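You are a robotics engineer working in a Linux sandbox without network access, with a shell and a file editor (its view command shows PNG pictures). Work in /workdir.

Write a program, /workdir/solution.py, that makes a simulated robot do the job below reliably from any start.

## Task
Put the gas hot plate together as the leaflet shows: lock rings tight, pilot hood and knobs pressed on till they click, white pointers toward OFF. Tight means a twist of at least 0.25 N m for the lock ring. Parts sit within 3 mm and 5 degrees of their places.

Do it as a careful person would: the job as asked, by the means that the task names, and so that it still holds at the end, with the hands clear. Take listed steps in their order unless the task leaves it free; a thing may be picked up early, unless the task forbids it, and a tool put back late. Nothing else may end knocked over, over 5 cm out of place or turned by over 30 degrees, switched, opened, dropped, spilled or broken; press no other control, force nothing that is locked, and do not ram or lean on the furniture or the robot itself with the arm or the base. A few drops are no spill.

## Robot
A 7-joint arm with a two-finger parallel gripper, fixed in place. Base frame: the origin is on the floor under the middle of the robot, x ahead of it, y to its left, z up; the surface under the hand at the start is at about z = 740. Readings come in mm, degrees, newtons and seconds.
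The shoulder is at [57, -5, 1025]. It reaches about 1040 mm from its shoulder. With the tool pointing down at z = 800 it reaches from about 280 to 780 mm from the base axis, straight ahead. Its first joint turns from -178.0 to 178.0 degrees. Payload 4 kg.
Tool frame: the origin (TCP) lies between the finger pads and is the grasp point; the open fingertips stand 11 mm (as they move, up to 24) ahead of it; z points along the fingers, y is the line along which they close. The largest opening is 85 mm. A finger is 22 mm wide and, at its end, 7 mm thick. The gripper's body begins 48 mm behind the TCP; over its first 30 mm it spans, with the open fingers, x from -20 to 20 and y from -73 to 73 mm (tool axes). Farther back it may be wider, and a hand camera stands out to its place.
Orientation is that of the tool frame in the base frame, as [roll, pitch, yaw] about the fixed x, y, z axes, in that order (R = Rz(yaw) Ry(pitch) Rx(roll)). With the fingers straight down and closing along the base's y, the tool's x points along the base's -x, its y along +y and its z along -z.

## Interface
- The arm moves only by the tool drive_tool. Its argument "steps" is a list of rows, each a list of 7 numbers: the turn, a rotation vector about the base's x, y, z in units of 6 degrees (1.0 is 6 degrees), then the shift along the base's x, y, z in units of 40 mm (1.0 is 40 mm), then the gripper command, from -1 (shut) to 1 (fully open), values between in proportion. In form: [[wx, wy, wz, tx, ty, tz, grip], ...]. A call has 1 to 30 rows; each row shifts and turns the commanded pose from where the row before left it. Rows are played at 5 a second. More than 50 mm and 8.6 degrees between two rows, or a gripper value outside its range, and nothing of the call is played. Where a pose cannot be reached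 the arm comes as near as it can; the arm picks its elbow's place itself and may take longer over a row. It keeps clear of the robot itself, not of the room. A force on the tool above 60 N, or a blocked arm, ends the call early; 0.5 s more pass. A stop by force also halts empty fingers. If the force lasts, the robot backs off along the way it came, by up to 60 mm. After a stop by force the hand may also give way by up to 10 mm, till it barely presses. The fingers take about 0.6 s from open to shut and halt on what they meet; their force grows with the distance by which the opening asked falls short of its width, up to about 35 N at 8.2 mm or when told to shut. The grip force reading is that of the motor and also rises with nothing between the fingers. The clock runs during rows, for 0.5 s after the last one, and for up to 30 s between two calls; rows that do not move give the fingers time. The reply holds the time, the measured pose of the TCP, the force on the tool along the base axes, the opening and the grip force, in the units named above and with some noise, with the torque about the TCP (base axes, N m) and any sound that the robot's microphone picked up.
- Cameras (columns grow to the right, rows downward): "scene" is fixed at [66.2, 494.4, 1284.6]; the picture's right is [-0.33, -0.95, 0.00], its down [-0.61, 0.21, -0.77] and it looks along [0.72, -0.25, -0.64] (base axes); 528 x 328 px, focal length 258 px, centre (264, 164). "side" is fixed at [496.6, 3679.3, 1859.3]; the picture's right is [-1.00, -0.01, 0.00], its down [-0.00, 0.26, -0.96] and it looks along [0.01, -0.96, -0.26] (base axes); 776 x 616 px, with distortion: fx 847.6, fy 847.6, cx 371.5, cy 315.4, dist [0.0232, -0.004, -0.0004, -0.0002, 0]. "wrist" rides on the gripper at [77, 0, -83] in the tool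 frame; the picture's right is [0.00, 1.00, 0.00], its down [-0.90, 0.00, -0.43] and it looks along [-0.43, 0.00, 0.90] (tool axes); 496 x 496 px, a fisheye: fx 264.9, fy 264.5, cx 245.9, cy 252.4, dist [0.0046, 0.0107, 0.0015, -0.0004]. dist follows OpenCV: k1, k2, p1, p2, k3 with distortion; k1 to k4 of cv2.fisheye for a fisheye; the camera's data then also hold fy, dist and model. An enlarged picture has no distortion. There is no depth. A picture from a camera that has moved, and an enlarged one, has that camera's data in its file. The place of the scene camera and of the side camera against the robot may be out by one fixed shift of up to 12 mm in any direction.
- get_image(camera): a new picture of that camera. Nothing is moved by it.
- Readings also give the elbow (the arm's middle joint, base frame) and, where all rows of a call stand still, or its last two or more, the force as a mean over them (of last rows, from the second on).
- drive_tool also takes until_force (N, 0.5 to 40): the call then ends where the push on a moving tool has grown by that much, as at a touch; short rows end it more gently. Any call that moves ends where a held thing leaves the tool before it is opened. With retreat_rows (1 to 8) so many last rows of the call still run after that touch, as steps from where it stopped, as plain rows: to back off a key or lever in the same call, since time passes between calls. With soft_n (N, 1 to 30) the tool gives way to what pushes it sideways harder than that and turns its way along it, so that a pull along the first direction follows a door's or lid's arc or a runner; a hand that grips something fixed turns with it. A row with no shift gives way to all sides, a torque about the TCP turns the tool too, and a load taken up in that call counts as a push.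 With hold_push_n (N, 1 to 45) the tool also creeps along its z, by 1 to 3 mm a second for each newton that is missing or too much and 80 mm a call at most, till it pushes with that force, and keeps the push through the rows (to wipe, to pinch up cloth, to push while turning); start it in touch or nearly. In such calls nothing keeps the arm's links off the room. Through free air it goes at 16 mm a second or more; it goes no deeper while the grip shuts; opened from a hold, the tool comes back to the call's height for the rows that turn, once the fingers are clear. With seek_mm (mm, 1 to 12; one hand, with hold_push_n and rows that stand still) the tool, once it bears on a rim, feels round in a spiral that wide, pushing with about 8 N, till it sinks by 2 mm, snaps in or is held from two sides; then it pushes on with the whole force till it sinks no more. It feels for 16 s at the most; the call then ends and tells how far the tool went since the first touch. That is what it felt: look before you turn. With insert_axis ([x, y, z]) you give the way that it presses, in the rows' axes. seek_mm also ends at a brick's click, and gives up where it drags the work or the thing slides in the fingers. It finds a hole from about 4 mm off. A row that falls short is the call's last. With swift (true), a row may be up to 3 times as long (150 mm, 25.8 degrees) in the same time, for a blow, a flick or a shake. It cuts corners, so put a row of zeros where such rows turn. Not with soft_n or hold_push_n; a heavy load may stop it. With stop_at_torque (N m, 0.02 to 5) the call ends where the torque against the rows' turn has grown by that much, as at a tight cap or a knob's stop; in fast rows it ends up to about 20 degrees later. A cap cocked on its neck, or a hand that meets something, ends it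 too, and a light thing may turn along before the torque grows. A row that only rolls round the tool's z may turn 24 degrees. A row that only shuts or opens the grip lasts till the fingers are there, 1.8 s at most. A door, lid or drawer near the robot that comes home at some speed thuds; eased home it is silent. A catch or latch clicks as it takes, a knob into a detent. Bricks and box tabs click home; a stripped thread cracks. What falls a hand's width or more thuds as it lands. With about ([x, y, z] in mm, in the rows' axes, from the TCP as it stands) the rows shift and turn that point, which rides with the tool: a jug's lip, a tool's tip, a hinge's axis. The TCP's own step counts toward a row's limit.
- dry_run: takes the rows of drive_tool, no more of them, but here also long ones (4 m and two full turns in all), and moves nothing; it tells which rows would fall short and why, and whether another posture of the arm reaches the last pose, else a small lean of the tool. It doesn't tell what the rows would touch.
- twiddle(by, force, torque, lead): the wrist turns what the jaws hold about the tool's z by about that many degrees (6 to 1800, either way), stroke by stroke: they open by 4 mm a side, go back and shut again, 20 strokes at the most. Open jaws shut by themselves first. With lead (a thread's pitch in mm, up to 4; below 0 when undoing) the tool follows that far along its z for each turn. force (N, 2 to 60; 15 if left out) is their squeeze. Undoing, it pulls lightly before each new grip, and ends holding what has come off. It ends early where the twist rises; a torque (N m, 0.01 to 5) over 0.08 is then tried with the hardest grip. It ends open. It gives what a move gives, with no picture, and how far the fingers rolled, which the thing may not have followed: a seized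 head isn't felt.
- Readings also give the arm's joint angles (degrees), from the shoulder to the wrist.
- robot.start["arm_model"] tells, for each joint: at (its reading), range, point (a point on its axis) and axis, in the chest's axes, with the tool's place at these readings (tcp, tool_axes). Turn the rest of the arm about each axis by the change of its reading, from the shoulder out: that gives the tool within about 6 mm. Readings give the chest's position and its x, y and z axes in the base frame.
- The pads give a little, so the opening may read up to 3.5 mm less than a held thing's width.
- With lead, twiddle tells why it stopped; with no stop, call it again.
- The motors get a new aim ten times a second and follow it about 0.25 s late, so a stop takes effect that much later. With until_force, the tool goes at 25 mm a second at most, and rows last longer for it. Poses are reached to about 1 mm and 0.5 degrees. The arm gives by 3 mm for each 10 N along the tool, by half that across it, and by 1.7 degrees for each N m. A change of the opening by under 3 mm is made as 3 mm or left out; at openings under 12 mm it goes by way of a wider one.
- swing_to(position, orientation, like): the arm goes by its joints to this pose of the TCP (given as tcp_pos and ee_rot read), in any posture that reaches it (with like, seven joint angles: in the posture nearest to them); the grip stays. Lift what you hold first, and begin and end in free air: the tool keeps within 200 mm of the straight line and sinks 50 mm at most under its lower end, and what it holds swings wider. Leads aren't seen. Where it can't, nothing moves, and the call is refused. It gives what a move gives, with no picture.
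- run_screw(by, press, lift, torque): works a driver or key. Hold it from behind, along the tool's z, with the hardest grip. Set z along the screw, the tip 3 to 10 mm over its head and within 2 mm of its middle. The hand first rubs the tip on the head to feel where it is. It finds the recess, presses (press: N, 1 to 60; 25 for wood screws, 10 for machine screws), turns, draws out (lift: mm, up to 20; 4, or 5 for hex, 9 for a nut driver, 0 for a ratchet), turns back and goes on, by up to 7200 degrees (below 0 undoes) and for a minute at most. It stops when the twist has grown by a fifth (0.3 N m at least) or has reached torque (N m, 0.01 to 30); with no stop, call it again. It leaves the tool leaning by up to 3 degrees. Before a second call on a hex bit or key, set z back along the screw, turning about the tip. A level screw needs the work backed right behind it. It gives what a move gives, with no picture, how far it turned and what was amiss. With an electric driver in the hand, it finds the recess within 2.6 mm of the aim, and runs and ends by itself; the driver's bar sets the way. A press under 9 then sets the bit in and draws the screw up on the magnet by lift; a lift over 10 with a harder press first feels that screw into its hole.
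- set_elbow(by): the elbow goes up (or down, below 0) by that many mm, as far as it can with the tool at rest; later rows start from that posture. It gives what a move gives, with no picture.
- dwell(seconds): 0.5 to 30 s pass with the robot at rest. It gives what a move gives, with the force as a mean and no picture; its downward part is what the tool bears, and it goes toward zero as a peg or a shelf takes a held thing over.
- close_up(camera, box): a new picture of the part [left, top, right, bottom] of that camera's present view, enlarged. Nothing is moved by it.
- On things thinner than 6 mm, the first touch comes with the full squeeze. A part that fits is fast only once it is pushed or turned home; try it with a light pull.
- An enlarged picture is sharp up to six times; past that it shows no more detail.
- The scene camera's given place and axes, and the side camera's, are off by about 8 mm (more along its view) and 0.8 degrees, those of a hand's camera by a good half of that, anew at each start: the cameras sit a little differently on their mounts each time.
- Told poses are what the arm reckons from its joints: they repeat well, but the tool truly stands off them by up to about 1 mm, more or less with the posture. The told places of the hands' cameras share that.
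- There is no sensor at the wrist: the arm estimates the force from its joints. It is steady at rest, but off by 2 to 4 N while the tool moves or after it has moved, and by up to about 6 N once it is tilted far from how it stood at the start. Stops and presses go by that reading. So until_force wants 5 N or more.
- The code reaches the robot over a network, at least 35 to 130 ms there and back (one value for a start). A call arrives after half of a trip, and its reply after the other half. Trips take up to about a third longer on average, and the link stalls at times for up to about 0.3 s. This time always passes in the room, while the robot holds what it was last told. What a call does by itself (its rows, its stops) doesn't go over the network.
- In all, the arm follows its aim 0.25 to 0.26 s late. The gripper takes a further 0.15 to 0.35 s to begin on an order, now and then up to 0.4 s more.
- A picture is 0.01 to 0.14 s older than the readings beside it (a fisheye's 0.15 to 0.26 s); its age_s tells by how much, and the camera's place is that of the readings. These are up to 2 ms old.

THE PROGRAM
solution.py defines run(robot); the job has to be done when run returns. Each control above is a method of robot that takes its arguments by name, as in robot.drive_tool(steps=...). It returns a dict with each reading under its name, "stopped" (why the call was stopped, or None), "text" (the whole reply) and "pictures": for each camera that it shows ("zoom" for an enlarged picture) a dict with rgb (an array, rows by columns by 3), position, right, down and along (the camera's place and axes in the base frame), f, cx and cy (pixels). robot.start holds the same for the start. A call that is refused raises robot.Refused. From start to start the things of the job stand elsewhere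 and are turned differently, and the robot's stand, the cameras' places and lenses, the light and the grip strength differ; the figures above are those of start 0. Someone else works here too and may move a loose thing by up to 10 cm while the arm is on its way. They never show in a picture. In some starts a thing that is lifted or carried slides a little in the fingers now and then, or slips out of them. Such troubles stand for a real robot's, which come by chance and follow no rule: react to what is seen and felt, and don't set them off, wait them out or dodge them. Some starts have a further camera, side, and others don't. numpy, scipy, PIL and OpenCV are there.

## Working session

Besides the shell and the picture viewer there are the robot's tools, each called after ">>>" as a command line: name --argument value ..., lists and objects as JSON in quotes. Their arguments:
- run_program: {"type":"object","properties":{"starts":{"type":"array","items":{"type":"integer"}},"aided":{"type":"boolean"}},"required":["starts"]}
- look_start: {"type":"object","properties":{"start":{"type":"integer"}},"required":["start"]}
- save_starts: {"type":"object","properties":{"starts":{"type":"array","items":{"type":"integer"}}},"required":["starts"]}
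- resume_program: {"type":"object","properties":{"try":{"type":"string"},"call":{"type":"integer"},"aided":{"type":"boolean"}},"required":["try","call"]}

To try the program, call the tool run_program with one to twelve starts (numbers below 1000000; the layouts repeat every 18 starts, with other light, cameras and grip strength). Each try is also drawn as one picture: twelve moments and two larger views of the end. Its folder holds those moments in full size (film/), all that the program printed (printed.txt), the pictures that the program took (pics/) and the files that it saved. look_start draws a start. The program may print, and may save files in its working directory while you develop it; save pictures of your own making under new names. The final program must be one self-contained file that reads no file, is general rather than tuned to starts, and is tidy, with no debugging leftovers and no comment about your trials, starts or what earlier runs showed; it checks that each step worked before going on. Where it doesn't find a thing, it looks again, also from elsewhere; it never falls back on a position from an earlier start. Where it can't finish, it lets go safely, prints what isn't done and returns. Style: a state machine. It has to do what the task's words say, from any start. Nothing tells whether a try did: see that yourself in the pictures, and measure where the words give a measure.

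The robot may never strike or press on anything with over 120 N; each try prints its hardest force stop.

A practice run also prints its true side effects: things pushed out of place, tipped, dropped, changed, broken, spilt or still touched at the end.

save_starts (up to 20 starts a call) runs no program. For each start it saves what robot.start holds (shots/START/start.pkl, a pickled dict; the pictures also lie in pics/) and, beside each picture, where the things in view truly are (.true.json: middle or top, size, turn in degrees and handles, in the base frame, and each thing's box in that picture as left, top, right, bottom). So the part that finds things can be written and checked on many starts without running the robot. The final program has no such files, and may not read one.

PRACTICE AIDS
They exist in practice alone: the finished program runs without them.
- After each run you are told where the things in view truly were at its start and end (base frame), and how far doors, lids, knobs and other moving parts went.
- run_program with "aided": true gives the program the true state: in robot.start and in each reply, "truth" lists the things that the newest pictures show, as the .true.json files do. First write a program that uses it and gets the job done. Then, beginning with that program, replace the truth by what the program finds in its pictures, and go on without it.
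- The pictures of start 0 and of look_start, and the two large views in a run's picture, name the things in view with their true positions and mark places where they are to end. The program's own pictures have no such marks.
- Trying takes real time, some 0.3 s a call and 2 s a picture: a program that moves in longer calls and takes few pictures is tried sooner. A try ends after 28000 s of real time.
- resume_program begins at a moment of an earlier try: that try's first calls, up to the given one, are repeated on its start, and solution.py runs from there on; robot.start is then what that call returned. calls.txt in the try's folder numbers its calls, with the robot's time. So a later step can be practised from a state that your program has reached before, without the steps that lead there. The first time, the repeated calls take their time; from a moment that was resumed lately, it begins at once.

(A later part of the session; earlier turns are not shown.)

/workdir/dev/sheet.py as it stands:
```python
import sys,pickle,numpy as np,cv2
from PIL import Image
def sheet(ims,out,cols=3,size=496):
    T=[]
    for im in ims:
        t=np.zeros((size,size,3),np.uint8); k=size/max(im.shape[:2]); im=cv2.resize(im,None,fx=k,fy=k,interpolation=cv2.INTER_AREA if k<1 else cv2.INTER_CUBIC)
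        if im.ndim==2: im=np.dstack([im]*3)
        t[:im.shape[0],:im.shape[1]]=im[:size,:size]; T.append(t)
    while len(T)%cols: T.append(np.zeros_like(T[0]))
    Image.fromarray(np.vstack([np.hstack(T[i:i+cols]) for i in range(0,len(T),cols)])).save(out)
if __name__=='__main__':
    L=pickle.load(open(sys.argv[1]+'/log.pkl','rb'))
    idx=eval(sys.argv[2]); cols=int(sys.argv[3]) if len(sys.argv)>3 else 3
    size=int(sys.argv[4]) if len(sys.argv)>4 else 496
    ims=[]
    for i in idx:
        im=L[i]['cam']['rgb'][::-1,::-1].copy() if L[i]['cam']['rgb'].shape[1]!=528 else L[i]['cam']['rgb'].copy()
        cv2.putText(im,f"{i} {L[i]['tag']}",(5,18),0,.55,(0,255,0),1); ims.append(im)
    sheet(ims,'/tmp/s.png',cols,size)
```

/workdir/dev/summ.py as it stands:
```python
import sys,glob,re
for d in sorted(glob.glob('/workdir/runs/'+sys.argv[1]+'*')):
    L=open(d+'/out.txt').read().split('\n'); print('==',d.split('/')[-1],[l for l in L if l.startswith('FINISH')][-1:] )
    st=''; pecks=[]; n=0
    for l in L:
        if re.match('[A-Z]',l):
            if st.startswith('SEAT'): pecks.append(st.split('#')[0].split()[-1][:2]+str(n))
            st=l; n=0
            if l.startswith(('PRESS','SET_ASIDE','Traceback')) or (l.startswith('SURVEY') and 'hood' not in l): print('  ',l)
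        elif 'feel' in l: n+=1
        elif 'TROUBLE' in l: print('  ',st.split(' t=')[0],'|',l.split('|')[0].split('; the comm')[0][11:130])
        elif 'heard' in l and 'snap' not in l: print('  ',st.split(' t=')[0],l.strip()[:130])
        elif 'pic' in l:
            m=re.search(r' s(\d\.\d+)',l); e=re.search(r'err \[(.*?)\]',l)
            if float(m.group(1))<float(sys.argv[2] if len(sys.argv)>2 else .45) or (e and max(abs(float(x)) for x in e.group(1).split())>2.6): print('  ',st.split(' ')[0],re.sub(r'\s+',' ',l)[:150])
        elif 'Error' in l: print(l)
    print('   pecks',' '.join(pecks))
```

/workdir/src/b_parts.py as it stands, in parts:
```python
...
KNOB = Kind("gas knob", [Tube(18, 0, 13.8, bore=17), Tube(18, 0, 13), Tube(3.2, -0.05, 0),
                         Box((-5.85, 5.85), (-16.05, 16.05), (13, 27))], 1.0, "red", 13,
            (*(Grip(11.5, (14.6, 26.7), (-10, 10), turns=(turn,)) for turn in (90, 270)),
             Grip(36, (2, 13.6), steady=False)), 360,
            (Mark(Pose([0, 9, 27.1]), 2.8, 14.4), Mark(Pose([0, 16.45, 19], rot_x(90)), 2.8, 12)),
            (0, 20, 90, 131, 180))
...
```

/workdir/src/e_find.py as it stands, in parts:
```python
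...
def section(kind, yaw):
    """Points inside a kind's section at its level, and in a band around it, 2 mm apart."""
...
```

>>> run_program --starts '[18,22,27,24]' --aided true

```text
start 18: the program ran to its end; ended at 1722 s after 1166 calls; force stops 0; side effects: none; picture: runs/017_start18/film.png
truly, at the start (base frame, mm): gas hot plate middle [691.0, 48.0, 786.0], turned -86.0 degrees; drip bowl middle [535.0, 330.0, 748.0], turned -87.0 degrees; large burner head middle [498.0, -112.0, 752.0], turned -151.0 degrees; large burner cap middle [502.0, 144.0, 747.0], turned -104.0 degrees; pan grate middle [756.0, 435.0, 771.0], turned -18.0 degrees; drip bowl middle [565.0, -240.0, 748.0], turned -174.0 degrees; small burner head middle [480.0, 223.0, 752.0], turned -89.0 degrees; small burner cap middle [508.0, -10.0, 747.0], turned -126.0 degrees; pan grate middle [733.0, -246.0, 771.0], turned -89.0 degrees; lock ring middle [535.0, 476.0, 746.0], turned 120.0 degrees; gas knob middle [605.0, 462.0, 753.0], turned -2.0 degrees; lock ring middle [515.0, -486.0, 746.0], turned -108.0 degrees; gas knob middle [781.0, -392.0, 753.0], turned 37.0 degrees; pilot hood middle [745.0, 307.0, 749.0], turned 167.0 degrees
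truly, at the end (base frame, mm): gas hot plate middle [691.0, 48.0, 786.0], turned -86.0 degrees; drip bowl middle [704.0, 141.0, 818.0], turned -110.0 degrees; large burner head middle [703.0, 141.0, 832.0], turned -117.0 degrees; large burner cap middle [704.0, 141.0, 844.0], turned -100.0 degrees; pan grate middle [704.0, 141.0, 833.0], turned -86.0 degrees; drip bowl middle [717.0, -43.0, 818.0], turned 138.0 degrees; small burner head middle [716.0, -43.0, 832.0], turned -130.0 degrees; small burner cap middle [717.0, -42.0, 844.0], turned -136.0 degrees; pan grate middle [717.0, -42.0, 833.0], turned -86.0 degrees; lock ring middle [703.0, 141.0, 819.0], turned 75.0 degrees; gas knob middle [605.0, 462.0, 753.0], turned -2.0 degrees; lock ring middle [716.0, -43.0, 819.0], turned -93.0 degrees; gas knob middle [781.0, -392.0, 753.0], turned 37.0 degrees; pilot hood middle [709.0, 49.0, 825.0], turned 167.0 degrees
SEAT: the drip bowl does not go onto its place
PICK: the drip bowl is not where it was
PICK: the drip bowl is not where it was
The gas knob was not found.
Not done: gas knob, gas knob

start 22: the program ran to its end; ended at 313 s after 222 calls; force stops 0; side effects: none; picture: runs/017_start22/film.png
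truly, at the start (base frame, mm): gas hot plate middle [741.0, -15.0, 786.0], turned 86.0 degrees; drip bowl middle [519.0, 281.0, 748.0], turned -85.0 degrees; large burner head middle [538.0, -116.0, 752.0], turned -64.0 degrees; large burner cap middle [497.0, 91.0, 747.0], turned -8.0 degrees; pan grate middle [766.0, 365.0, 771.0], turned -53.0 degrees; drip bowl middle [541.0, -286.0, 748.0], turned -89.0 degrees; small burner head middle [482.0, 163.0, 752.0], turned -83.0 degrees; small burner cap middle [514.0, -30.0, 747.0], turned -22.0 degrees; pan grate middle [755.0, -394.0, 771.0], turned 56.0 degrees; lock ring middle [614.0, 399.0, 746.0], turned -162.0 degrees; gas knob middle [495.0, 433.0, 753.0], turned 87.0 degrees; lock ring middle [546.0, -483.0, 746.0], turned 19.0 degrees; gas knob middle [536.0, -411.0, 753.0], turned 166.0 degrees; pilot hood middle [474.0, -193.0, 749.0], turned 52.0 degrees
truly, at the end (base frame, mm): gas hot plate middle [741.0, -15.0, 786.0], turned 86.0 degrees; drip bowl middle [519.0, 281.0, 748.0], turned -85.0 degrees; large burner head middle [538.0, -116.0, 752.0], turned -64.0 degrees; large burner cap middle [497.0, 91.0, 747.0], turned -8.0 degrees; pan grate middle [766.0, 365.0, 771.0], turned -53.0 degrees; drip bowl middle [716.0, -105.0, 818.0], turned -75.0 degrees; small burner head middle [482.0, 163.0, 752.0], turned -83.0 degrees; small burner cap middle [514.0, -30.0, 747.0], turned -22.0 degrees; pan grate middle [755.0, -394.0, 771.0], turned 56.0 degrees; lock ring middle [614.0, 399.0, 746.0], turned -162.0 degrees; gas knob middle [495.0, 433.0, 753.0], turned 87.0 degrees; lock ring middle [546.0, -483.0, 746.0], turned 19.0 degrees; gas knob middle [536.0, -411.0, 753.0], turned 166.0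 degrees; pilot hood middle [723.0, -14.0, 825.0], turned 176.0 degrees
SEAT: the part has slipped from the fingers
LOCATE: the drip bowl lies where the hand cannot take it
LOCATE: there is no pose to look from
LOCATE: there is no pose to look from
LOCATE: there is no pose to look from
LOCATE: there is no pose to look from
LOCATE: there is no pose to look from
LOCATE: there is no pose to look from
LOCATE: there is no pose to look from
LOCATE: there is no pose to look from
LOCATE: there is no pose to look from
LOCATE: there is no pose to look from
LOCATE: there is no pose to look from
RECOVER: the arm fell short
RECOVER: the arm fell short
RECOVER: the arm fell short
RECOVER: the arm fell short
RECOVER: the arm fell short
RECOVER: the arm fell short
RECOVER: the arm fell short
RECOVER: the arm fell short
RECOVER: the arm fell short
RECOVER: the arm fell short
RECOVER: the arm fell short
FINISH: the arm fell short
Not done: drip bowl, drip bowl, lock ring, lock ring, large burner head, small burner head, large burner cap, small burner cap, pan grate, pan grate, gas knob, gas knob

start 27: the program ran to its end; ended at 1602 s after 988 calls; force stops 0; side effects: none; picture: runs/017_start27/film.png
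truly, at the start (base frame, mm): gas hot plate middle [715.0, 115.0, 786.0], turned -96.0 degrees; drip bowl middle [652.0, 457.0, 748.0], turned -84.0 degrees; large burner head middle [490.0, -323.0, 752.0], turned 132.0 degrees; large burner cap middle [505.0, 158.0, 747.0], turned 41.0 degrees; pan grate middle [863.0, 490.0, 771.0], turned 82.0 degrees; drip bowl middle [539.0, -156.0, 748.0], turned -89.0 degrees; small burner head middle [500.0, 282.0, 752.0], turned -146.0 degrees; small burner cap middle [509.0, 28.0, 747.0], turned 95.0 degrees; pan grate middle [794.0, -265.0, 771.0], turned -176.0 degrees; lock ring middle [542.0, 510.0, 746.0], turned 81.0 degrees; gas knob middle [553.0, 609.0, 753.0], turned -5.0 degrees; lock ring middle [671.0, -397.0, 746.0], turned -170.0 degrees; gas knob middle [632.0, -311.0, 753.0], turned -104.0 degrees; pilot hood middle [713.0, -111.0, 749.0], turned -2.0 degrees
truly, at the end (base frame, mm): gas hot plate middle [715.0, 115.0, 786.0], turned -96.0 degrees; drip bowl middle [743.0, 205.0, 818.0], turned -137.0 degrees; large burner head middle [744.0, 204.0, 832.0], turned -164.0 degrees; large burner cap middle [744.0, 204.0, 844.0], turned 59.0 degrees; pan grate middle [743.0, 205.0, 833.0], turned 84.0 degrees; drip bowl middle [724.0, 22.0, 818.0], turned -64.0 degrees; small burner head middle [723.0, 22.0, 832.0], turned -167.0 degrees; small burner cap middle [723.0, 22.0, 844.0], turned 107.0 degrees; pan grate middle [722.0, 21.0, 833.0], turned 174.0 degrees; lock ring middle [743.0, 204.0, 819.0], turned 46.0 degrees; gas knob middle [553.0, 609.0, 753.0], turned -5.0 degrees; lock ring middle [723.0, 21.0, 819.0], turned -168.0 degrees; gas knob middle [632.0, -311.0, 753.0], turned -104.0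 degrees; pilot hood middle [733.0, 113.0, 825.0], turned -155.0 degrees
SEAT: the arm fell short
SET_ASIDE: the part has slipped from the fingers
The gas knob was not found.
Not done: gas knob, gas knob

start 24: the program ran to its end; ended at 1527 s after 928 calls; force stops 0; side effects: none; picture: runs/017_start24/film.png
truly, at the start (base frame, mm): gas hot plate middle [733.0, -36.0, 786.0], turned -85.0 degrees; drip bowl middle [563.0, 239.0, 748.0], turned -93.0 degrees; large burner head middle [542.0, -227.0, 752.0], turned -90.0 degrees; large burner cap middle [533.0, 63.0, 747.0], turned 134.0 degrees; pan grate middle [841.0, 271.0, 771.0], turned 22.0 degrees; drip bowl middle [552.0, -366.0, 748.0], turned -94.0 degrees; small burner head middle [515.0, 369.0, 752.0], turned 35.0 degrees; small burner cap middle [490.0, -105.0, 747.0], turned -74.0 degrees; pan grate middle [766.0, -365.0, 771.0], turned -89.0 degrees; lock ring middle [566.0, 469.0, 746.0], turned 60.0 degrees; gas knob middle [667.0, 312.0, 753.0], turned 101.0 degrees; lock ring middle [711.0, -497.0, 746.0], turned -13.0 degrees; gas knob middle [552.0, -507.0, 753.0], turned -108.0 degrees; pilot hood middle [484.0, -38.0, 749.0], turned -3.0 degrees
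truly, at the end (base frame, mm): gas hot plate middle [733.0, -36.0, 786.0], turned -86.0 degrees; drip bowl middle [745.0, 58.0, 818.0], turned -104.0 degrees; large burner head middle [744.0, 58.0, 832.0], turned -55.0 degrees; large burner cap middle [745.0, 57.0, 844.0], turned 123.0 degrees; pan grate middle [758.0, -126.0, 833.0], turned 5.0 degrees; drip bowl middle [758.0, -127.0, 818.0], turned -88.0 degrees; small burner head middle [759.0, -126.0, 832.0], turned -21.0 degrees; small burner cap middle [760.0, -125.0, 844.0], turned -69.0 degrees; pan grate middle [745.0, 58.0, 833.0], turned -85.0 degrees; lock ring middle [744.0, 58.0, 819.0], turned 1.0 degrees; gas knob middle [667.0, 312.0, 753.0], turned 101.0 degrees; lock ring middle [758.0, -126.0, 819.0], turned 49.0 degrees; gas knob middle [552.0, -507.0, 753.0], turned -108.0 degrees; pilot hood middle [751.0, -34.0, 825.0], turned -173.0 degrees
The gas knob was not found.
Not done: gas knob, gas knob
```

```bash
cd /workdir; python3 - <<'E'
import sys; sys.path.insert(0,'/workdir/dev')
from core import *
print('knob section inside', section(KNOB,0)[1].sum(), 'of a full disc', round(np.pi*18**2/4))
E
python3 dev/summ.py 017 | cut -c1-170 | head -120
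```

```text
knob section inside 24 of a full disc 254
== 017_start18 ['FINISH gas knob #1162 t=1712.2']
   SET_ASIDE pilot hood #72 t=116.3
   SEAT  pic 27 pin s0.41 d [-0.5 -0.2 0. ] turn [-0. 0. -0.] tilt 0.0 
   SEAT drip bowl #161 | the drip bowl does not go onto its place 
   SET_ASIDE drip bowl #290 t=379.6
   LOCATE  pic 49 TUMBLED s0.68 d [ 1.3 0.4 -6.7] turn [ 3.8 -0.4 -144.2] tilt 2.8 err [ 1.2 -0. -3.1] true yaw -176.0 tilt 0 foot 740.0
   PICK  pic 50 bowl s0.18 d [-1.1 1. 0. ] turn [0. 0. 0.] tilt 2.8 err [ 0.1 1. -3.1] true yaw -176.0 tilt 0 foot 740.0
   PICK drip bowl #304 | the drip bowl is not where it was 
   PICK  pic 54 bowl s0.21 d [-0.7 0.4 0. ] turn [-0. 0. -0.] tilt 1.8 err [ 0.7 0.4 -1.9] true yaw -176.0 tilt 0 foot 740.0
   PICK drip bowl #316 | the drip bowl is not where it was 
   PICK  pic 58 bowl s0.34 d [-1.1 -1.6 0. ] turn [-0. -0. -0.] tilt 2.0 err [ 0.1 -1.7 -2.4] true yaw -176.0 tilt 0 foot 740.0
   PICK  pic 59 bowl s0.44 d [-0.6 -0.3 0. ] turn [-0. -0. -0.] tilt 2.0 err [-0.6 -2. -2.4] true yaw -176.0 tilt 0 foot 740.0
   SURVEY gas knob #632 t=1019.1
   SURVEY gas knob #738 t=1157.2
   SURVEY gas knob #844 t=1294.9
   SURVEY gas knob #950 t=1432.4
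   SURVEY gas knob #1056 t=1572.8
   pecks ho1 bo1 bo20 bo5 ri1 ri2 he1 he1 ca1 ca1 gr1 gr1
== 017_start22 ['FINISH drip bowl #220 t=310.5']
   SEAT  pic 22 pin s0.36 d [-1.1 -0.6 -0. ] turn [ 0. 0. -0.] tilt 0.0 
   SEAT drip bowl #128 | the part has slipped from the fingers 
   LOCATE  pic 35 TUMBLED s0.92 d [ -5.7 16.2 -37.6] turn [-38.2 22.2 115.1] tilt 36.8 err [ 3.3 -7. -37.7] true yaw -75.0 tilt 0 foot 810.0
   LOCATE drip bowl #147 | the drip bowl lies where the hand cannot take it 
   LOCATE drip bowl #156 | there is no pose to look from 
   LOCATE drip bowl #159 | there is no pose to look from 
   LOCATE drip bowl #162 | there is no pose to look from 
   LOCATE drip bowl #165 | there is no pose to look from 
   LOCATE drip bowl #168 | there is no pose to look from 
   LOCATE drip bowl #171 | there is no pose to look from 
   LOCATE drip bowl #174 | there is no pose to look from 
   LOCATE drip bowl #177 | there is no pose to look from 
   LOCATE drip bowl #180 | there is no pose to look from 
   LOCATE drip bowl #183 | there is no pose to look from 
   LOCATE drip bowl #186 | there is no pose to look from 
   RECOVER drip bowl #186 | the arm fell short 
   RECOVER drip bowl #190 | the arm fell short 
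   RECOVER drip bowl #193 | the arm fell short 
   RECOVER drip bowl #196 | the arm fell short 
   RECOVER drip bowl #199 | the arm fell short 
   RECOVER drip bowl #202 | the arm fell short 
   RECOVER drip bowl #205 | the arm fell short 
   RECOVER drip bowl #208 | the arm fell short 
   RECOVER drip bowl #211 | the arm fell short 
   RECOVER drip bowl #214 | the arm fell short 
   RECOVER drip bowl #217 | the arm fell short 
   pecks ho5 bo1
== 017_start24 ['FINISH gas knob #926 t=1518.3']
   SET_ASIDE pilot hood #75 t=121.4
   SEAT  pic 28 pin s0.44 d [-0.2 -0.3 -0. ] turn [ 0. -0. 0.] tilt 0.0 
   SURVEY pan grate #398 t=770.8
   SURVEY gas knob #502 t=927.3
   SURVEY gas knob #608 t=1075.0
   SURVEY gas knob #714 t=1222.9
   SURVEY gas knob #820 t=1369.6
   pecks ho1 bo1 bo1 ri1 ri1 he1 he1 ca1 ca1 gr1 gr1
== 017_start27 ['FINISH gas knob #986 t=1593.5']
   SET_ASIDE pilot hood #72 t=116.9
   SEAT  pic 27 pin s0.41 d [-0.6 0.2 -0. ] turn [0. 0. 0.] tilt 0.0 
   SEAT pan grate #378 | the arm fell short 
   SET_ASIDE pan grate #380 t=734.7
   SET_ASIDE pan grate #380 | the part has slipped from the fingers 
   SURVEY gas knob #456 t=890.9
   SURVEY gas knob #562 t=1031.6
   SURVEY gas knob #668 t=1172.4
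   SURVEY gas knob #774 t=1312.2
   SURVEY gas knob #880 t=1452.4
   pecks ho2 bo1 bo1 ri1 ri1 he1 he1 ca1 ca1 gr0 gr1 gr1
```

```bash
cd /workdir; grep -n "" runs/017_start22/out.txt | sed -n '18,75p' | cut -c1-260
```

```text
18:   feel True left [-0.27 -0.58 15.81] F [-0.5, 1.5, 0.6] above seat 12.9
19:   feel True left [-0.34 -0.43 15.51] F [0.9, 2.3, 0.3] above seat 12.6
20:   feel True left [-0.56 -0.87 16.51] F [0.6, 2.3, 2.1] above seat 13.6
21:   feel False left [ 0.41 -0.62  4.31] F [-0.4, 2.3, 8.0] above seat 1.5
22:      #104 drive_tool [704.9, -12.2, 833.9] F [-6.5, 1.3, 20.7] w 18.0 heard: snap
23:CHECK pilot hood #107 t=159.4
24:   pic 24 hood s0.87 d [ 0.1 -0.5  0.1] turn [ 0.  -0.7  0. ] tilt 0.7 err [ 0.3  0.3 -0.5] true yaw 176.0 tilt 0 foot 814.0
25:LOCATE drip bowl #112 t=165.3
26:   pic 26 examine s0.88 d [ 0.  -0.1  0.1] turn [ 0.  0. -0.] tilt 0.0 err [0.2 0.1 0.1] true yaw -89.0 tilt 0 foot 740.0
27:   plan   0.4 w2.7 (-0,0,7) (-0,-0,-5)
28:PICK drip bowl #116 t=170.3
29:   pic 27 bowl s0.69 d [-0.2  0.3  0. ] turn [-0.  0. -0.] tilt 0.0 err [0.  0.3 0.1] true yaw -89.0 tilt 0 foot 740.0
30:   pic 28 bowl s0.60 d [-0.8  0.7 -0. ] turn [-0. -0.  0.] tilt 0.0 err [-0.8  1.   0.1] true yaw -89.0 tilt 0 foot 740.0
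31:   pic 29 hold s0.75 d [-2.6  0.5  0.2] turn [-1.2  0.   0.1] tilt 1.4 err [-0.2  1.1 -0.4] true yaw -87.0 tilt 0 foot 783.0
32:SEAT drip bowl #128 t=184.5
33:   pic 30 hold s0.78 d [ 0.8 -0.5 -3.5] turn [-1.4  0.8 -0. ] tilt 1.6 err [-0.4  0.4  1.2] true yaw -75.0 tilt 1 foot 852.0
34:   pic 30 post s0.85 d [-1.4 -0.5 -0. ] turn [-0. -0.  0.] tilt 0.0 
35:   feel True left [ 0.13 -0.52  5.87] F [-1.0, 2.6, 0.8] above seat 2.8
36:   TROUBLE the part has slipped from the fingers | #139 drive_tool 15 {'until_force': 8.0} 203.7 [697.6, -161.6, 850.0] [-177.3, 0.3, -18.7] F [0.0, 1.8, 0.1] T [-0.4, 0.1, 0.06] w 0.0 23.1 stopped in row 12: the force on the tool changed by as much as was 
37:RECOVER drip bowl #139 t=203.7
38:SEEK drip bowl #140 t=204.8
39:   suspects [(array([ 725., -128.,  818.]), 3.78)] [([519.0, 281.0, 748.0], 0), ([716.0, -105.0, 818.0], 0)]
40:LOCATE drip bowl #147 t=216.3
41:   pic 35 TUMBLED s0.92 d [ -5.7  16.2 -37.6] turn [-38.2  22.2 115.1] tilt 36.8 err [  3.3  -7.  -37.7] true yaw -75.0 tilt 0 foot 810.0
42:   TROUBLE the drip bowl lies where the hand cannot take it | #153 dwell   225.8 [618.4, -108.8, 973.4] [-155.7, -26.2, -56.6] F [-0.3, 2.4, -1.0] T [-0.24, -0.31, -0.18] w 85.2 0.0
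43:RECOVER drip bowl #154 t=225.8
44:LOCATE drip bowl #156 t=236.6
45:   TROUBLE there is no pose to look from | #156 drive_tool 6  236.6 [618.1, -108.4, 1019.2] [-155.7, -26.2, -56.6] F [0.7, 1.8, 1.9] T [-0.37, 0.28, -0.04] w 85.2 0.0
46:RECOVER drip bowl #156 t=236.6
47:LOCATE drip bowl #159 t=240.3
48:   TROUBLE there is no pose to look from | #159 drive_tool 6  240.3 [618.3, -108.6, 1063.7] [-155.8, -26.2, -56.6] F [0.9, 0.5, 1.7] T [-0.2, 0.21, -0.14] w 85.2 0.1
49:RECOVER drip bowl #159 t=240.3
50:LOCATE drip bowl #162 t=244.0
51:   TROUBLE there is no pose to look from | #162 drive_tool 6  244.0 [618.3, -108.8, 1109.3] [-155.7, -26.2, -56.6] F [0.1, 1.8, 1.4] T [-0.38, 0.08, -0.12] w 85.2 0.0
52:RECOVER drip bowl #162 t=244.0
53:LOCATE drip bowl #165 t=247.7
54:   TROUBLE there is no pose to look from | #165 drive_tool 6  247.7 [617.9, -109.0, 1153.9] [-155.8, -26.2, -56.5] F [1.1, 1.0, 1.9] T [-0.26, 0.26, -0.03] w 85.2 0.2
55:RECOVER drip bowl #165 t=247.7
56:LOCATE drip bowl #168 t=251.5
57:   TROUBLE there is no pose to look from | #168 drive_tool 6  251.5 [617.9, -108.7, 1198.4] [-155.7, -26.2, -56.5] F [-0.1, 0.9, 0.4] T [-0.11, 0.11, -0.01] w 85.2 0.0
58:RECOVER drip bowl #168 t=251.5
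59:LOCATE drip bowl #171 t=255.2
60:   TROUBLE there is no pose to look from | #171 drive_tool 6  255.2 [618.1, -108.8, 1242.3] [-155.8, -26.2, -56.5] F [1.3, 2.6, 1.7] T [-0.41, 0.22, -0.19] w 85.2 0.1
61:RECOVER drip bowl #171 t=255.2
62:LOCATE drip bowl #174 t=258.9
63:   TROUBLE there is no pose to look from | #174 drive_tool 6  258.9 [618.6, -108.9, 1287.8] [-155.8, -26.2, -56.5] F [1.0, 0.4, 0.1] T [-0.19, 0.22, 0.11] w 85.2 0.0
64:RECOVER drip bowl #174 t=258.9
65:LOCATE drip bowl #177 t=262.7
66:   TROUBLE there is no pose to look from | #177 drive_tool 6  262.7 [618.4, -109.5, 1331.9] [-155.8, -26.2, -56.5] F [-0.1, 1.3, 1.4] T [-0.12, 0.16, -0.07] w 85.2 0.0
67:RECOVER drip bowl #177 t=262.7
68:LOCATE drip bowl #180 t=266.6
69:   TROUBLE there is no pose to look from | #180 drive_tool 6  266.6 [618.4, -109.1, 1377.6] [-155.7, -26.2, -56.6] F [1.5, 2.8, 2.4] T [-0.28, 0.4, -0.33] w 85.2 0.0
70:RECOVER drip bowl #180 t=266.6
71:LOCATE drip bowl #183 t=271.1
72:   TROUBLE there is no pose to look from | #183 drive_tool 10  271.1 [549.1, -95.1, 1423.1] [-155.7, -26.2, -56.5] F [1.5, -0.5, 0.4] T [-0.04, 0.4, 0.04] w 85.2 0.1
73:RECOVER drip bowl #183 t=271.1
74:LOCATE drip bowl #186 t=276.5
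75:   TROUBLE there is no pose to look from | #186 drive_tool 13  276.5 [434.4, -73.2, 1467.9] [-155.7, -26.3, -56.6] F [0.2, 1.3, 0.2] T [-0.27, 0.06, 0.0] w 85.2 0.2
```

```bash
cd /workdir; grep -n "" runs/017_start18/out.txt | awk -F: '/LOCATE drip bowl/{c++} c>=2' | sed -n '1,92p' | cut -c1-200
```

```text
43:LOCATE drip bowl #145 t=219.2
44:   pic 39 examine s0.83 d [-0.6 -0.4  0.1] turn [ 0.  0. -0.] tilt 0.0 err [ 1.2 -0.5  0.5] true yaw -174.0 tilt 0 foot 740.0
45:   plan   0.4 w2.7 (0,0,2) (-0,0,-2)
46:PICK drip bowl #149 t=224.0
47:   pic 40 bowl s0.54 d [-0.2  0.4  0.1] turn [ 0.  0. -0.] tilt 0.0 err [ 1.  -0.1  0.6] true yaw -174.0 tilt 0 foot 740.0
48:   pic 41 bowl s0.51 d [-0.5  0.3 -0. ] turn [-0. -0.  0.] tilt 0.0 err [0.5 0.2 0.6] true yaw -174.0 tilt 0 foot 740.0
49:   pic 42 hold s0.67 d [ 0.2 -1.   1.5] turn [-1.  -0.3 -0. ] tilt 0.9 err [0.5 0.4 0.1] true yaw -176.0 tilt 0 foot 784.0
50:SEAT drip bowl #161 t=237.8
51:   pic 43 hold s0.73 d [ 0.2 -0.  -0.2] turn [-1.3 -0.7 -0. ] tilt 1.4 err [0.1 0.5 0.6] true yaw -157.0 tilt 1 foot 855.0
52:   pic 43 post s0.94 d [ 0.2 -0.1 -0. ] turn [0. 0. 0.] tilt 0.0 
53:   feel True left [1.23 0.13 5.38] F [-1.3, 1.2, 1.7] above seat 2.5
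54:   feel True left [ 1.54 -0.34  5.18] F [-0.9, -1.1, 0.6] above seat 2.3
55:   feel True left [ 0.76  0.   17.08] F [0.6, 1.2, 0.2] above seat 14.6
56:   feel True left [ 0.65 -0.43 24.38] F [-2.1, 0.2, 2.0] above seat 22.1
57:   feel True left [ 0.62 -0.18 24.48] F [-1.7, -0.7, 1.8] above seat 22.0
58:   pic 44 hold s0.74 d [-0.4 -0.1  0.6] turn [-0.3 -0.2  0. ] tilt 0.3 err [-0.3  0.7  0.1] true yaw -157.0 tilt 2 foot 856.0
59:   pic 44 post s0.97 d [ 0.3  0.1 -0. ] turn [0. 0. 0.] tilt 0.0 
60:   feel True left [ 0.71 -0.47 23.47] F [-1.7, 1.1, 1.9] above seat 21.2
61:   feel True left [ 0.99 -0.44 25.17] F [-2.2, 1.5, 3.1] above seat 22.6
62:   feel True left [1.62 0.36 6.07] F [-2.4, 1.2, 2.9] above seat 3.3
63:   feel True left [ 0.08 -0.77 24.77] F [-0.2, 0.0, 2.5] above seat 22.1
64:   feel True left [ 0.97  0.03 25.47] F [-1.2, 1.4, 0.9] above seat 22.9
65:   pic 45 hold s0.76 d [-0.1 -0.   0.2] turn [-0.3  0.6  0. ] tilt 0.5 err [-0.1  0.4  1. ] true yaw -157.0 tilt 3 foot 854.0
66:   pic 45 post s0.97 d [ 0.3  0.1 -0. ] turn [ 0.  0. -0.] tilt 0.0 
67:   feel True left [ 0.51 -1.12 21.18] F [-3.2, 1.3, 4.6] above seat 19.1
68:   feel True left [ 1.19 -0.44 25.28] F [-2.9, 0.8, 2.8] above seat 22.7
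69:   feel True left [2.19 0.25 6.18] F [-3.2, 0.2, 3.1] above seat 3.4
70:   feel True left [ 1.01 -0.17 24.98] F [-2.9, 0.2, 3.2] above seat 22.7
71:   feel True left [ 1.02 -0.79 25.08] F [-3.2, -0.5, 4.5] above seat 23.0
72:   pic 46 hold s0.76 d [0.1 0.1 0.3] turn [0.1 0.3 0. ] tilt 0.2 err [-0.3  0.1  0.4] true yaw -157.0 tilt 3 foot 854.0
73:   pic 46 post s0.98 d [ 0.4 -0.1 -0. ] turn [0. 0. 0.] tilt 0.0 
74:   feel True left [ 0.71  0.05 22.04] F [-2.3, 1.4, 2.3] above seat 20.1
75:   feel True left [ 1.14 -0.48 25.64] F [-3.2, 1.0, 2.8] above seat 23.0
76:   feel True left [ 1.19 -1.26 24.54] F [-0.9, -0.3, 2.2] above seat 22.1
77:   feel True left [ 0.98 -0.31 24.34] F [-1.9, 1.6, 2.3] above seat 22.1
78:   feel True left [ 0.53 -0.36 25.54] F [-2.2, -0.4, 2.5] above seat 23.1
79:   TROUBLE the drip bowl does not go onto its place | #289 drive_tool 1  378.5 [704.3, -98.0, 858.0] [-177.4, 1.4, -10.8] F [-1.2, -0.5, 0.8] T [0.01, -0.24, -0.09] w 2.5 33.3
80:RECOVER drip bowl #289 t=378.5
81:SET_ASIDE drip bowl #290 t=379.6
82:   feel True left [1.55 0.25 6.95] F [-2.7, 2.7, 3.0] above seat 3.0
83:LOCATE drip bowl #296 t=391.7
84:   pic 49 TUMBLED s0.68 d [ 1.3  0.4 -6.7] turn [   3.8   -0.4 -144.2] tilt 2.8 err [ 1.2 -0.  -3.1] true yaw -176.0 tilt 0 foot 740.0
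85:   plan   0.5 w2.7 (-2,1,49) (0,5,-2)
86:PICK drip bowl #304 t=399.7
87:   pic 50 bowl s0.18 d [-1.1  1.   0. ] turn [0. 0. 0.] tilt 2.8 err [ 0.1  1.  -3.1] true yaw -176.0 tilt 0 foot 740.0
88:   TROUBLE the drip bowl is not where it was | #306 dwell   409.1 [583.8, -296.7, 826.4] [179.5, 2.3, 21.1] F [-1.9, 1.2, 0.5] T [-0.24, -0.41, 0.0] w 18.4 0.1
89:RECOVER drip bowl #307 t=409.1
90:LOCATE drip bowl #309 t=412.0
91:   pic 53 TUMBLED s0.65 d [0.2 0.1 1.1] turn [  2.4   1.2 -71.7] tilt 1.8 err [ 1.4  0.  -1.9] true yaw -176.0 tilt 0 foot 740.0
92:   plan   0.4 w2.7 (1,-2,25) (-0,-0,-2)
93:PICK drip bowl #316 t=419.3
94:   pic 54 bowl s0.21 d [-0.7  0.4  0. ] turn [-0.  0. -0.] tilt 1.8 err [ 0.7  0.4 -1.9] true yaw -176.0 tilt 0 foot 740.0
95:   TROUBLE the drip bowl is not where it was | #318 dwell   427.4 [562.5, -298.3, 827.1] [-179.7, -1.9, -5.7] F [-1.8, 1.6, 0.4] T [-0.36, -0.24, -0.09] w 18.7 0.1
96:RECOVER drip bowl #319 t=427.4
97:LOCATE drip bowl #321 t=430.4
98:   pic 57 TUMBLED s0.64 d [-0.2 -0.2 -0.5] turn [-1.8 -0.5 71.8] tilt 2.0 err [ 1.2 -0.1 -2.4] true yaw -176.0 tilt 0 foot 740.0
99:   plan   0.4 w2.7 (1,-2,42) (-0,-0,-27)
100:PICK drip bowl #328 t=437.1
101:   pic 58 bowl s0.34 d [-1.1 -1.6  0. ] turn [-0. -0. -0.] tilt 2.0 err [ 0.1 -1.7 -2.4] true yaw -176.0 tilt 0 foot 740.0
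102:   pic 59 bowl s0.44 d [-0.6 -0.3  0. ] turn [-0. -0. -0.] tilt 2.0 err [-0.6 -2.  -2.4] true yaw -176.0 tilt 0 foot 740.0
103:   pic 60 hold s0.76 d [ 0.  -0.1  1.4] turn [-0.2  1.9  0. ] tilt 0.6 err [-0.  -1.4  0.4] true yaw -175.0 tilt 0 foot 783.0
104:SEAT drip bowl #340 t=455.7
105:   pic 61 hold s0.86 d [ 0.3 -0.   0.4] turn [ 0.5 -0.1  0. ] tilt 0.5 err [-1.   0.   0.7] true yaw 138.0 tilt 1 foot 857.0
106:   pic 61 post s0.93 d [-0.1 -0.  -0. ] turn [-0. -0.  0.] tilt 0.0 
107:   feel True left [ 0.47  0.5  22.83] F [-3.3, 0.3, 4.5] above seat 20.4
108:   feel True left [ 1.18  0.73 22.53] F [-2.2, 1.6, 3.2] above seat 20.0
109:   feel True left [ 0.31 -0.62 24.73] F [-1.7, 0.0, 3.4] above seat 22.0
110:   feel True left [ 0.59  0.25 21.63] F [-1.3, -0.2, 3.1] above seat 19.6
111:   feel True left [ 1.26 -0.11  4.83] F [-2.1, 0.4, 3.0] above seat 1.5
112:CHECK drip bowl #366 t=489.7
113:   pic 63 bowl s0.85 d [ 0.6 -0.  -0. ] turn [ 0. -0. -0.] tilt 0.0 err [-0.6  0.6  0.3] true yaw 138.0 tilt 0 foot 810.0
114:LOCATE lock ring #371 t=494.7
115:   pic 65 examine s0.94 d [0.4 0.3 0. ] turn [-0.  0. -0.] tilt 0.0 err [ 0.3  0.6 -0.1] true yaw 120.0 tilt 0 foot 740.0
116:   plan   0.4 w48 (0,0,-0) (-0,0,7)
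117:PICK lock ring #375 t=500.4
118:   pic 66 ring s0.97 d [ 0.3 -0.  -0. ] turn [0. 0. 0.] tilt 0.0 err [ 0.6  0.6 -0.1] true yaw 120.0 tilt 0 foot 740.0
119:   pic 67 ring s0.95 d [-0.3 -0.3  0. ] turn [ 0.  0. -0.] tilt 0.0 err [ 0.3  0.4 -0. ] true yaw 120.0 tilt 0 foot 740.0
120:   pic 68 hold s0.98 d [-0.5 -0.9  1.2] turn [ 0.1 -0.  -0. ] tilt 0.1 err [0.2 0.3 0.1] true yaw 120.0 tilt 0 foot 785.0
121:SEAT lock ring #387 t=513.7
122:   pic 69 hold s0.98 d [ 0. -0.  0.] turn [-0.1  0.   0. ] tilt 0.2 err [-0.2 -0.   0.1] true yaw 94.0 tilt 0 foot 857.0
123:   pic 69 post s0.87 d [-0.2 -0.3 -0. ] turn [-0.  0. -0.] tilt 0.0 
124:   feel True left [ 0.08 -0.21  7.73] F [-1.5, 2.5, 3.2] above seat 4.7
125:TIGHTEN lock ring #396 t=528.9
126:   feel False left [ 1.51 -0.1  -0.19] F [-1.3, 1.2, 2.8] 
127:      #404 twiddle [702.8, 141.2, 838.0] F [-0.4, 2.5, 0.8] w 70.6 fingers rolled: 720.0 strokes: 6
128:      #405 twiddle [703.1, 140.9, 836.6] F [-2.9, 0.7, 0.9] w 69.5 fingers rolled: 363.0 strokes: 5 stopped: the twist at the wrist rose to the torque asked for
129:CHECK lock ring #406 t=638.6
130:   pic 71 ring s0.76 d [ 0.3 -0.   0.6] turn [ 0.3 -0.  -0. ] tilt 0.3 err [0.5 0.2 0.5] true yaw 75.0 tilt 0 foot 813.0
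131:LOCATE lock ring #411 t=642.9
132:   pic 73 examine s0.92 d [0.1 0.1 0. ] turn [ 0. -0. -0.] tilt 0.0 err [ 0.7 -0.1 -0.1] true yaw -108.0 tilt 0 foot 740.0
133:   plan   0.4 w48 (0,0,2) (-0,0,-7)
134:PICK lock ring #415 t=649.3
```

```bash
cd /workdir; grep -n "" runs/017_start27/out.txt | awk '/LOCATE pan grate/{c++} c>=1' | sed -n '1,60p' | cut -c1-240; grep -E "^#(36[5-9]|37[0-9]|38[0-4]) " runs/017_start27/trace.txt | cut -c1-330
```

```text
143:LOCATE pan grate #362 t=705.8
144:   pic 95 examine s0.95 d [-0.1 -0.  -0.5] turn [ -0.    0.  -88.2] tilt 0.0 err [ 0.5 -0.7  0.1] true yaw 82.0 tilt 0 foot 740.0
145:   plan   35.1 w6.5 (-54,-36,-56) (-42,-49,-41)
146:PICK pan grate #366 t=710.7
147:   pic 96 grate s0.83 d [-0.4  0.1 -0. ] turn [0.  0.  0.4] tilt 0.0 err [ 0.2 -0.7  0.1] true yaw 82.0 tilt 0 foot 740.0
148:   pic 97 grate s0.83 d [-0.2  0.4 -0.2] turn [ 0.   0.  -0.3] tilt 0.0 err [ 0.  -0.3 -0.2] true yaw 82.0 tilt 0 foot 740.0
149:   pic 98 hold s0.85 d [-0.  -0.1  0.3] turn [ 0.4 -0.   0.1] tilt 0.4 err [-0.6  0.2 -0.2] true yaw 82.0 tilt 0 foot 784.0
150:SEAT pan grate #378 t=728.3
151:   TROUBLE the arm fell short | #380 dwell   734.7 [680.8, 230.7, 920.0] [-175.0, -64.3, -8.1] F [-7.2, 15.9, 1.3] T [0.98, 0.46, 0.86] w 8.3 43.1
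152:RECOVER pan grate #380 t=734.7
153:SET_ASIDE pan grate #380 t=734.7
154:      #381 drive_tool [773.5, 386.9, 879.3] F [-1.1, -1.4, 0.8] w 0.0 stopped in row 12: the held thing left the tool
155:   TROUBLE the part has slipped from the fingers | #381 drive_tool 17  738.5 [773.5, 386.9, 879.3] [174.5, -65.4, -5.7] F [-1.1, -1.4, 0.8] T [-0.04, 0.18, 0.03] w 0.0 31.2 stopped in row 12: the held thing left the tool
156:RECOVER pan grate #381 t=738.5
157:SEEK pan grate #382 t=739.6
158:   suspects [(array([744., 378., 772.]), 5.97)] [([732.0, 335.0, 805.0], 30), ([794.0, -265.0, 771.0], 0)]
159:LOCATE pan grate #389 t=751.6
160:   pic 103 TUMBLED s0.89 d [-10.9 -44.   33.3] turn [  12.   -35.4 -130.6] tilt 29.5 err [ 0.7 -0.7 -0.1] true yaw 45.0 tilt 30 foot 739.0
161:   plan   11.7 w6.5 (-30,0,-86) (0,-0,-24)
162:PICK pan grate #396 t=761.8
163:   pic 104 grate s0.67 d [-0.4  0.3  0.1] turn [ 0.  0. -0.] tilt 29.5 err [ 0.2 -0.4  0. ] true yaw 45.0 tilt 30 foot 739.0
164:   pic 105 grate s0.70 d [-0.   0.2 -0.1] turn [-0.  -0.  -0.1] tilt 29.5 err [ 0.2 -0.2 -0. ] true yaw 45.0 tilt 30 foot 739.0
165:   pic 106 hold s0.72 d [-1.7  0.7 -8.2] turn [ 7.8  8.6 -1.1] tilt 17.6 err [ 0.2 -0.8 -0.5] true yaw 45.0 tilt 17 foot 787.0
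166:SEAT pan grate #408 t=802.7
167:   pic 107 hold s0.76 d [-0.2 -0.1 -0.1] turn [0.9 0.1 0.1] tilt 0.8 err [-0.1 -1.2  0.3] true yaw 83.0 tilt 1 foot 835.0
168:   pic 107 holes s1.00 d [-0.2 -0.4  0. ] turn [ 0. -0. -0.] tilt 0.0 
169:   feel False left [-0.02  0.33  2.13] F [0.8, -1.1, 2.8] above seat -0.8
170:CHECK pan grate #420 t=822.8
171:   pic 109 grate s0.80 d [-0.1  0.3 -0.3] turn [ 0.  -0.1  0.2] tilt 0.1 err [ 0.5 -0.7  0.3] true yaw 84.0 tilt 0 foot 802.0
172:LOCATE pan grate #424 t=825.8
173:   pic 112 TUMBLED s0.98 d [ 0.6 -0.7 -0.9] turn [  0.1  -0.3 179. ] tilt 0.2 err [-0.6 -0.7 -0.3] true yaw -176.0 tilt 0 foot 740.0
174:   plan   2.6 w6.5 (5,-9,27) (-2,-10,-10)
175:PICK pan grate #431 t=834.9
176:   pic 113 grate s0.72 d [ 0.3 -0.4 -0. ] turn [-0.  -0.  -0.1] tilt 0.2 err [-0.3 -1.1 -0.3] true yaw -176.0 tilt 0 foot 740.0
177:   pic 114 grate s0.78 d [ 0.  -0.2  0. ] turn [ 0. -0.  0.] tilt 0.2 err [-0.3 -1.3 -0.3] true yaw -176.0 tilt 0 foot 740.0
178:   pic 115 hold s0.81 d [ 0.1 -0.5  1. ] turn [-0.2  0.1 -0.2] tilt 0.3 err [-0.7 -1.1 -0.2] true yaw -176.0 tilt 0 foot 784.0
179:SEAT pan grate #442 t=872.0
180:   pic 116 hold s0.70 d [-2.2  0.4 -3.3] turn [0.8 4.5 0.1] tilt 4.6 err [-0.5 -0.4  0. ] true yaw 174.0 tilt 5 foot 826.0
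181:   pic 116 holes s1.00 d [ 0.1 -0.5  0. ] turn [0. 0. 0.] tilt 0.0 
182:   feel False left [-0.21 -0.27  1.97] F [0.3, -1.1, -0.3] above seat -0.9
183:CHECK pan grate #452 t=887.9
184:   pic 118 grate s0.77 d [-0.1 -0.4 -1.2] turn [ 0.2 -0.   0.2] tilt 0.2 err [ 0.1 -0.1 -0.6] true yaw 174.0 tilt 0 foot 802.0
185:SURVEY gas knob #456 t=890.9
186:   loose []
187:SURVEY gas knob #562 t=1031.6
188:   loose []
189:SURVEY gas knob #668 t=1172.4
190:   loose []
191:SURVEY gas knob #774 t=1312.2
192:   loose []
193:SURVEY gas knob #880 t=1452.4
194:   loose []
195:FINISH gas knob #986 t=1593.5
#365 get_image pic 94 locate grate
#366 close_up pic 95 locate grate
#367 drive_tool 10  716.9 [817.1, 495.0, 872.3] [179.8, -65.2, -8.0] F [-0.7, -0.9, 1.6] T [-0.11, 0.18, -0.15] w 22.4 0.1 q [56.0, 83.2, 44.2, 25.7, 21.5, 45.6, -81.7]
#368 drive_tool 1  717.7 [819.1, 496.1, 872.2] [179.8, -65.1, -8.0] F [-0.1, -0.6, 1.3] T [-0.18, 0.2, -0.21] w 22.4 0.1 q [55.5, 83.6, 44.0, 24.2, 21.3, 46.3, -81.3]
#369 dwell   718.8 [819.1, 495.7, 871.7] [179.8, -65.1, -8.0] F [0.0, 0.2, 1.5] T [-0.24, 0.23, -0.33] w 22.4 0.1 q [55.5, 83.6, 44.0, 24.3, 21.3, 46.3, -81.3]
#370 close_up pic 96 pick grate
#371 drive_tool 4  720.6 [818.3, 496.2, 841.4] [179.7, -65.2, -7.4] F [-1.0, -0.4, 0.3] T [-0.17, -0.14, -0.17] w 22.4 0.0 q [55.7, 86.0, 44.9, 24.7, 21.8, 44.5, -83.9]
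#372 drive_tool 8 {'until_force': 8.0} 722.7 [818.7, 495.3, 811.2] [179.7, -65.2, -7.5] F [-0.5, 0.1, 2.0] T [-0.14, 0.26, -0.13] w 22.4 0.0 q [55.1, 89.1, 45.5, 22.6, 22.0, 44.6, -86.0]
#373 dwell   723.8 [818.5, 495.6, 811.5] [179.8, -65.2, -7.5] F [-0.5, 0.1, 2.1] T [-0.14, 0.27, -0.14] w 22.4 0.0 q [55.1, 89.1, 45.5, 22.7, 22.0, 44.6, -86.0]
#374 close_up pic 97 pick grate
#375 drive_tool 1  725.2 [818.5, 495.8, 811.5] [179.9, -65.2, -7.6] F [-1.1, 1.4, 1.9] T [-0.12, 0.11, -0.28] w 8.0 43.0 q [55.2, 89.1, 45.5, 22.7, 22.0, 44.5, -86.1]
#376 drive_tool 7  727.2 [813.3, 489.7, 858.6] [-180.0, -64.8, -7.7] F [-1.0, -0.9, -3.8] T [-0.15, 0.37, -0.1] w 8.0 42.9 q [57.4, 82.6, 44.8, 31.1, 22.2, 41.6, -83.8]
#377 dwell   728.3 [812.8, 489.3, 856.2] [179.8, -64.7, -7.5] F [-1.1, -0.5, -4.0] T [-0.13, 0.44, -0.15] w 8.0 42.8 q [57.4, 82.7, 44.8, 31.1, 22.2, 41.6, -83.8]
#378 close_up pic 98 pick grate
#379 drive_tool 18  733.6 [681.0, 230.7, 920.1] [-174.9, -64.4, -8.1] F [-6.9, 16.0, 1.4] T [0.99, 0.4, 0.91] w 8.3 42.7 q [78.2, 67.5, 74.2, 113.6, 27.9, -24.4, -93.7]
#380 dwell   734.7 [680.8, 230.7, 920.0] [-175.0, -64.3, -8.1] F [-7.2, 15.9, 1.3] T [0.98, 0.46, 0.86] w 8.3 43.1 q [78.2, 67.4, 74.1, 113.5, 28.0, -24.1, -93.7]
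#381 drive_tool 17  738.5 [773.5, 386.9, 879.3] [174.5, -65.4, -5.7] F [-1.1, -1.4, 0.8] T [-0.04, 0.18, 0.03] w 0.0 31.2 stopped in row 12: the held thing left the tool q [66.9, 72.6, 51.3, 65.9, 30.3, 24.3, -94.5]
#382 dwell   739.6 [773.6, 387.2, 879.2] [174.6, -65.4, -5.6] F [-1.4, -0.5, 1.2] T [-0.07, 0.16, -0.07] w 0.0 31.7 q [66.9, 72.6, 51.3, 66.1, 30.4, 24.0, -94.5]
#383 drive_tool 8  741.8 [773.4, 386.4, 939.4] [174.7, -65.4, -5.7] F [-0.6, -0.5, -0.9] T [-0.06, -0.13, -0.24] w 0.0 31.5 q [66.1, 66.0, 49.3, 65.8, 30.8, 27.0, -88.6]
#384 drive_tool 10  744.6 [780.3, 442.5, 900.3] [-180.0, -34.8, 31.6] F [0.1, 0.7, 1.7] T [-0.34, 0.21, -0.02] w 84.8 0.0 q [27.5, 60.8, -12.1, 44.3, 14.9, 41.1, -6.8]
```

```bash
cd /workdir; ls runs/017_start27 runs/017_start27/film | head -30; sed -n '378,383p' runs/017_start27/calls.txt | cut -c1-600; grep -A12 "LOCATE pan grate" runs/013_start27/out.txt | head -30 | cut -c1-200; grep -B1 -A8 "PICK pan" runs/014_start27/out.txt | head -24 | cut -c1-200
```

```text
runs/017_start27:
calls.txt
film
film.png
log.pkl
out.txt
pics
printed.txt
solution.py
trace.txt

runs/017_start27/film:
00_0s.png
01_37s.png
02_87s.png
03_126s.png
04_179s.png
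05_281s.png
06_513s.png
07_834s.png
08_976s.png
09_1140s.png
10_1404s.png
11_1602s.png
378 728.4 s close_up
379 733.6 s drive_tool
380 734.7 s dwell
381 738.5 s drive_tool
382 739.6 s dwell
383 741.8 s drive_tool
LOCATE pan grate #433 t=793.2
   pic 96 examine s0.96 n651 d [0.29 0.27] yaw 81.5 err [ 0.7 -0.6  0. ] true yaw 82.0 tilt 0 foot 740.0
   plan ASIDE 28.5 w6.5 (-54,-36,-57) (18,-63,16)
PICK pan grate #438 t=799.4
   pic 97 grate s0.73 n447 d [-0.82  1.31 -0.11] turn [0.  0.  0.1] tilt 0.0 err [-0.1  0.7 -0.1] true yaw 82.0 tilt 0 foot 740.0
   pic 98 grate s0.80 n510 d [ 0.29 -0.74 -0.19] turn [ 0.   0.  -0.1] tilt 0.0 err [ 0.2 -0.  -0.3] true yaw 82.0 tilt 0 foot 740.0
      #449 drive_tool [813.8, 490.0, 818.4] F [-1.3, -0.5, -4.2] w 8.0 stops so far: 1 stopped in row 6: the arm was blocked
   TROUBLE stopped in row 6: the arm was blocked; the commanded pose is now the measured one | #449 drive_tool 6  818.9 [813.8, 490.0, 818.4] [175.3, -63.0, -4.2] F [-1.3, -0.5, -4.2] T [-0.05, 0.21, 
RECOVER pan grate #449 t=818.9
      #450 drive_tool [814.3, 490.0, 818.9] F [-1.3, -0.4, 0.9] w 23.7 stops so far: 1
      #451 drive_tool [813.7, 489.1, 863.0] F [-1.3, -0.5, -0.3] w 23.7 stops so far: 1
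LOCATE pan grate #451 t=822.5
      #452 drive_tool [812.8, 488.2, 908.2] F [0.3, -0.7, 0.6] w 85.1 stops so far: 1
      #453 drive_tool [783.6, 438.9, 907.9] F [-1.0, 0.7, 1.7] w 85.1 stops so far: 1
      #454 dwell [783.5, 439.1, 908.1] F [-1.3, 1.3, 1.1] w 85.1 stops so far: 1
   pic 100 examine s0.96 n657 d [-0.92  0.24] yaw 80.9 err [ 0.5 -0.8  0. ] true yaw 81.0 tilt 0 foot 740.0
   plan  29.8 w6.5 (-50,-33,-56) (-38,-46,-40)
PICK pan grate #456 t=828.1
      #457 drive_tool [812.3, 484.1, 907.7] F [-1.1, -0.8, 0.4] w 85.1 stops so far: 1
      #458 drive_tool [813.4, 484.4, 873.0] F [-1.0, -1.4, 1.7] w 85.1 stops so far: 1
      #459 dwell [813.5, 484.3, 873.5] F [-1.0, -1.4, 1.7] w 85.1 stops so far: 1
   pic 101 grate s0.71 n464 d [-0.54  1.04 -0.12] turn [ 0.  0. -0.] tilt 0.0 err [-0.   0.3 -0.1] true yaw 81.0 tilt 0 foot 740.0
      #461 drive_tool [813.3, 484.6, 873.7] F [-1.0, -1.4, 1.7] w 22.7 stops so far: 1
      #462 drive_tool [816.2, 488.6, 842.6] F [-2.5, -0.6, 1.0] w 22.7 stops so far: 1
--
LOCATE pan grate #469 t=847.7
      #470 drive_tool [806.9, 478.1, 908.0] F [-1.1, -0.9, -1.0] w 85.1 stops so far: 2
      #471 drive_tool [779.9, 431.5, 907.0] F [-1.3, 0.9, 2.0] w 85.1 stops so far: 2
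      #472 dwell [779.9, 431.6, 907.2] F [-1.4, 0.9, 2.1] w 85.1 stops so far: 2
   pic 104 examine s0.93 n652 d [ 0.54 -0.2 ] yaw 80.2 err [ 0.3 -0.3 -0. ] true yaw 81.0 tilt 0 foot 740.0
```

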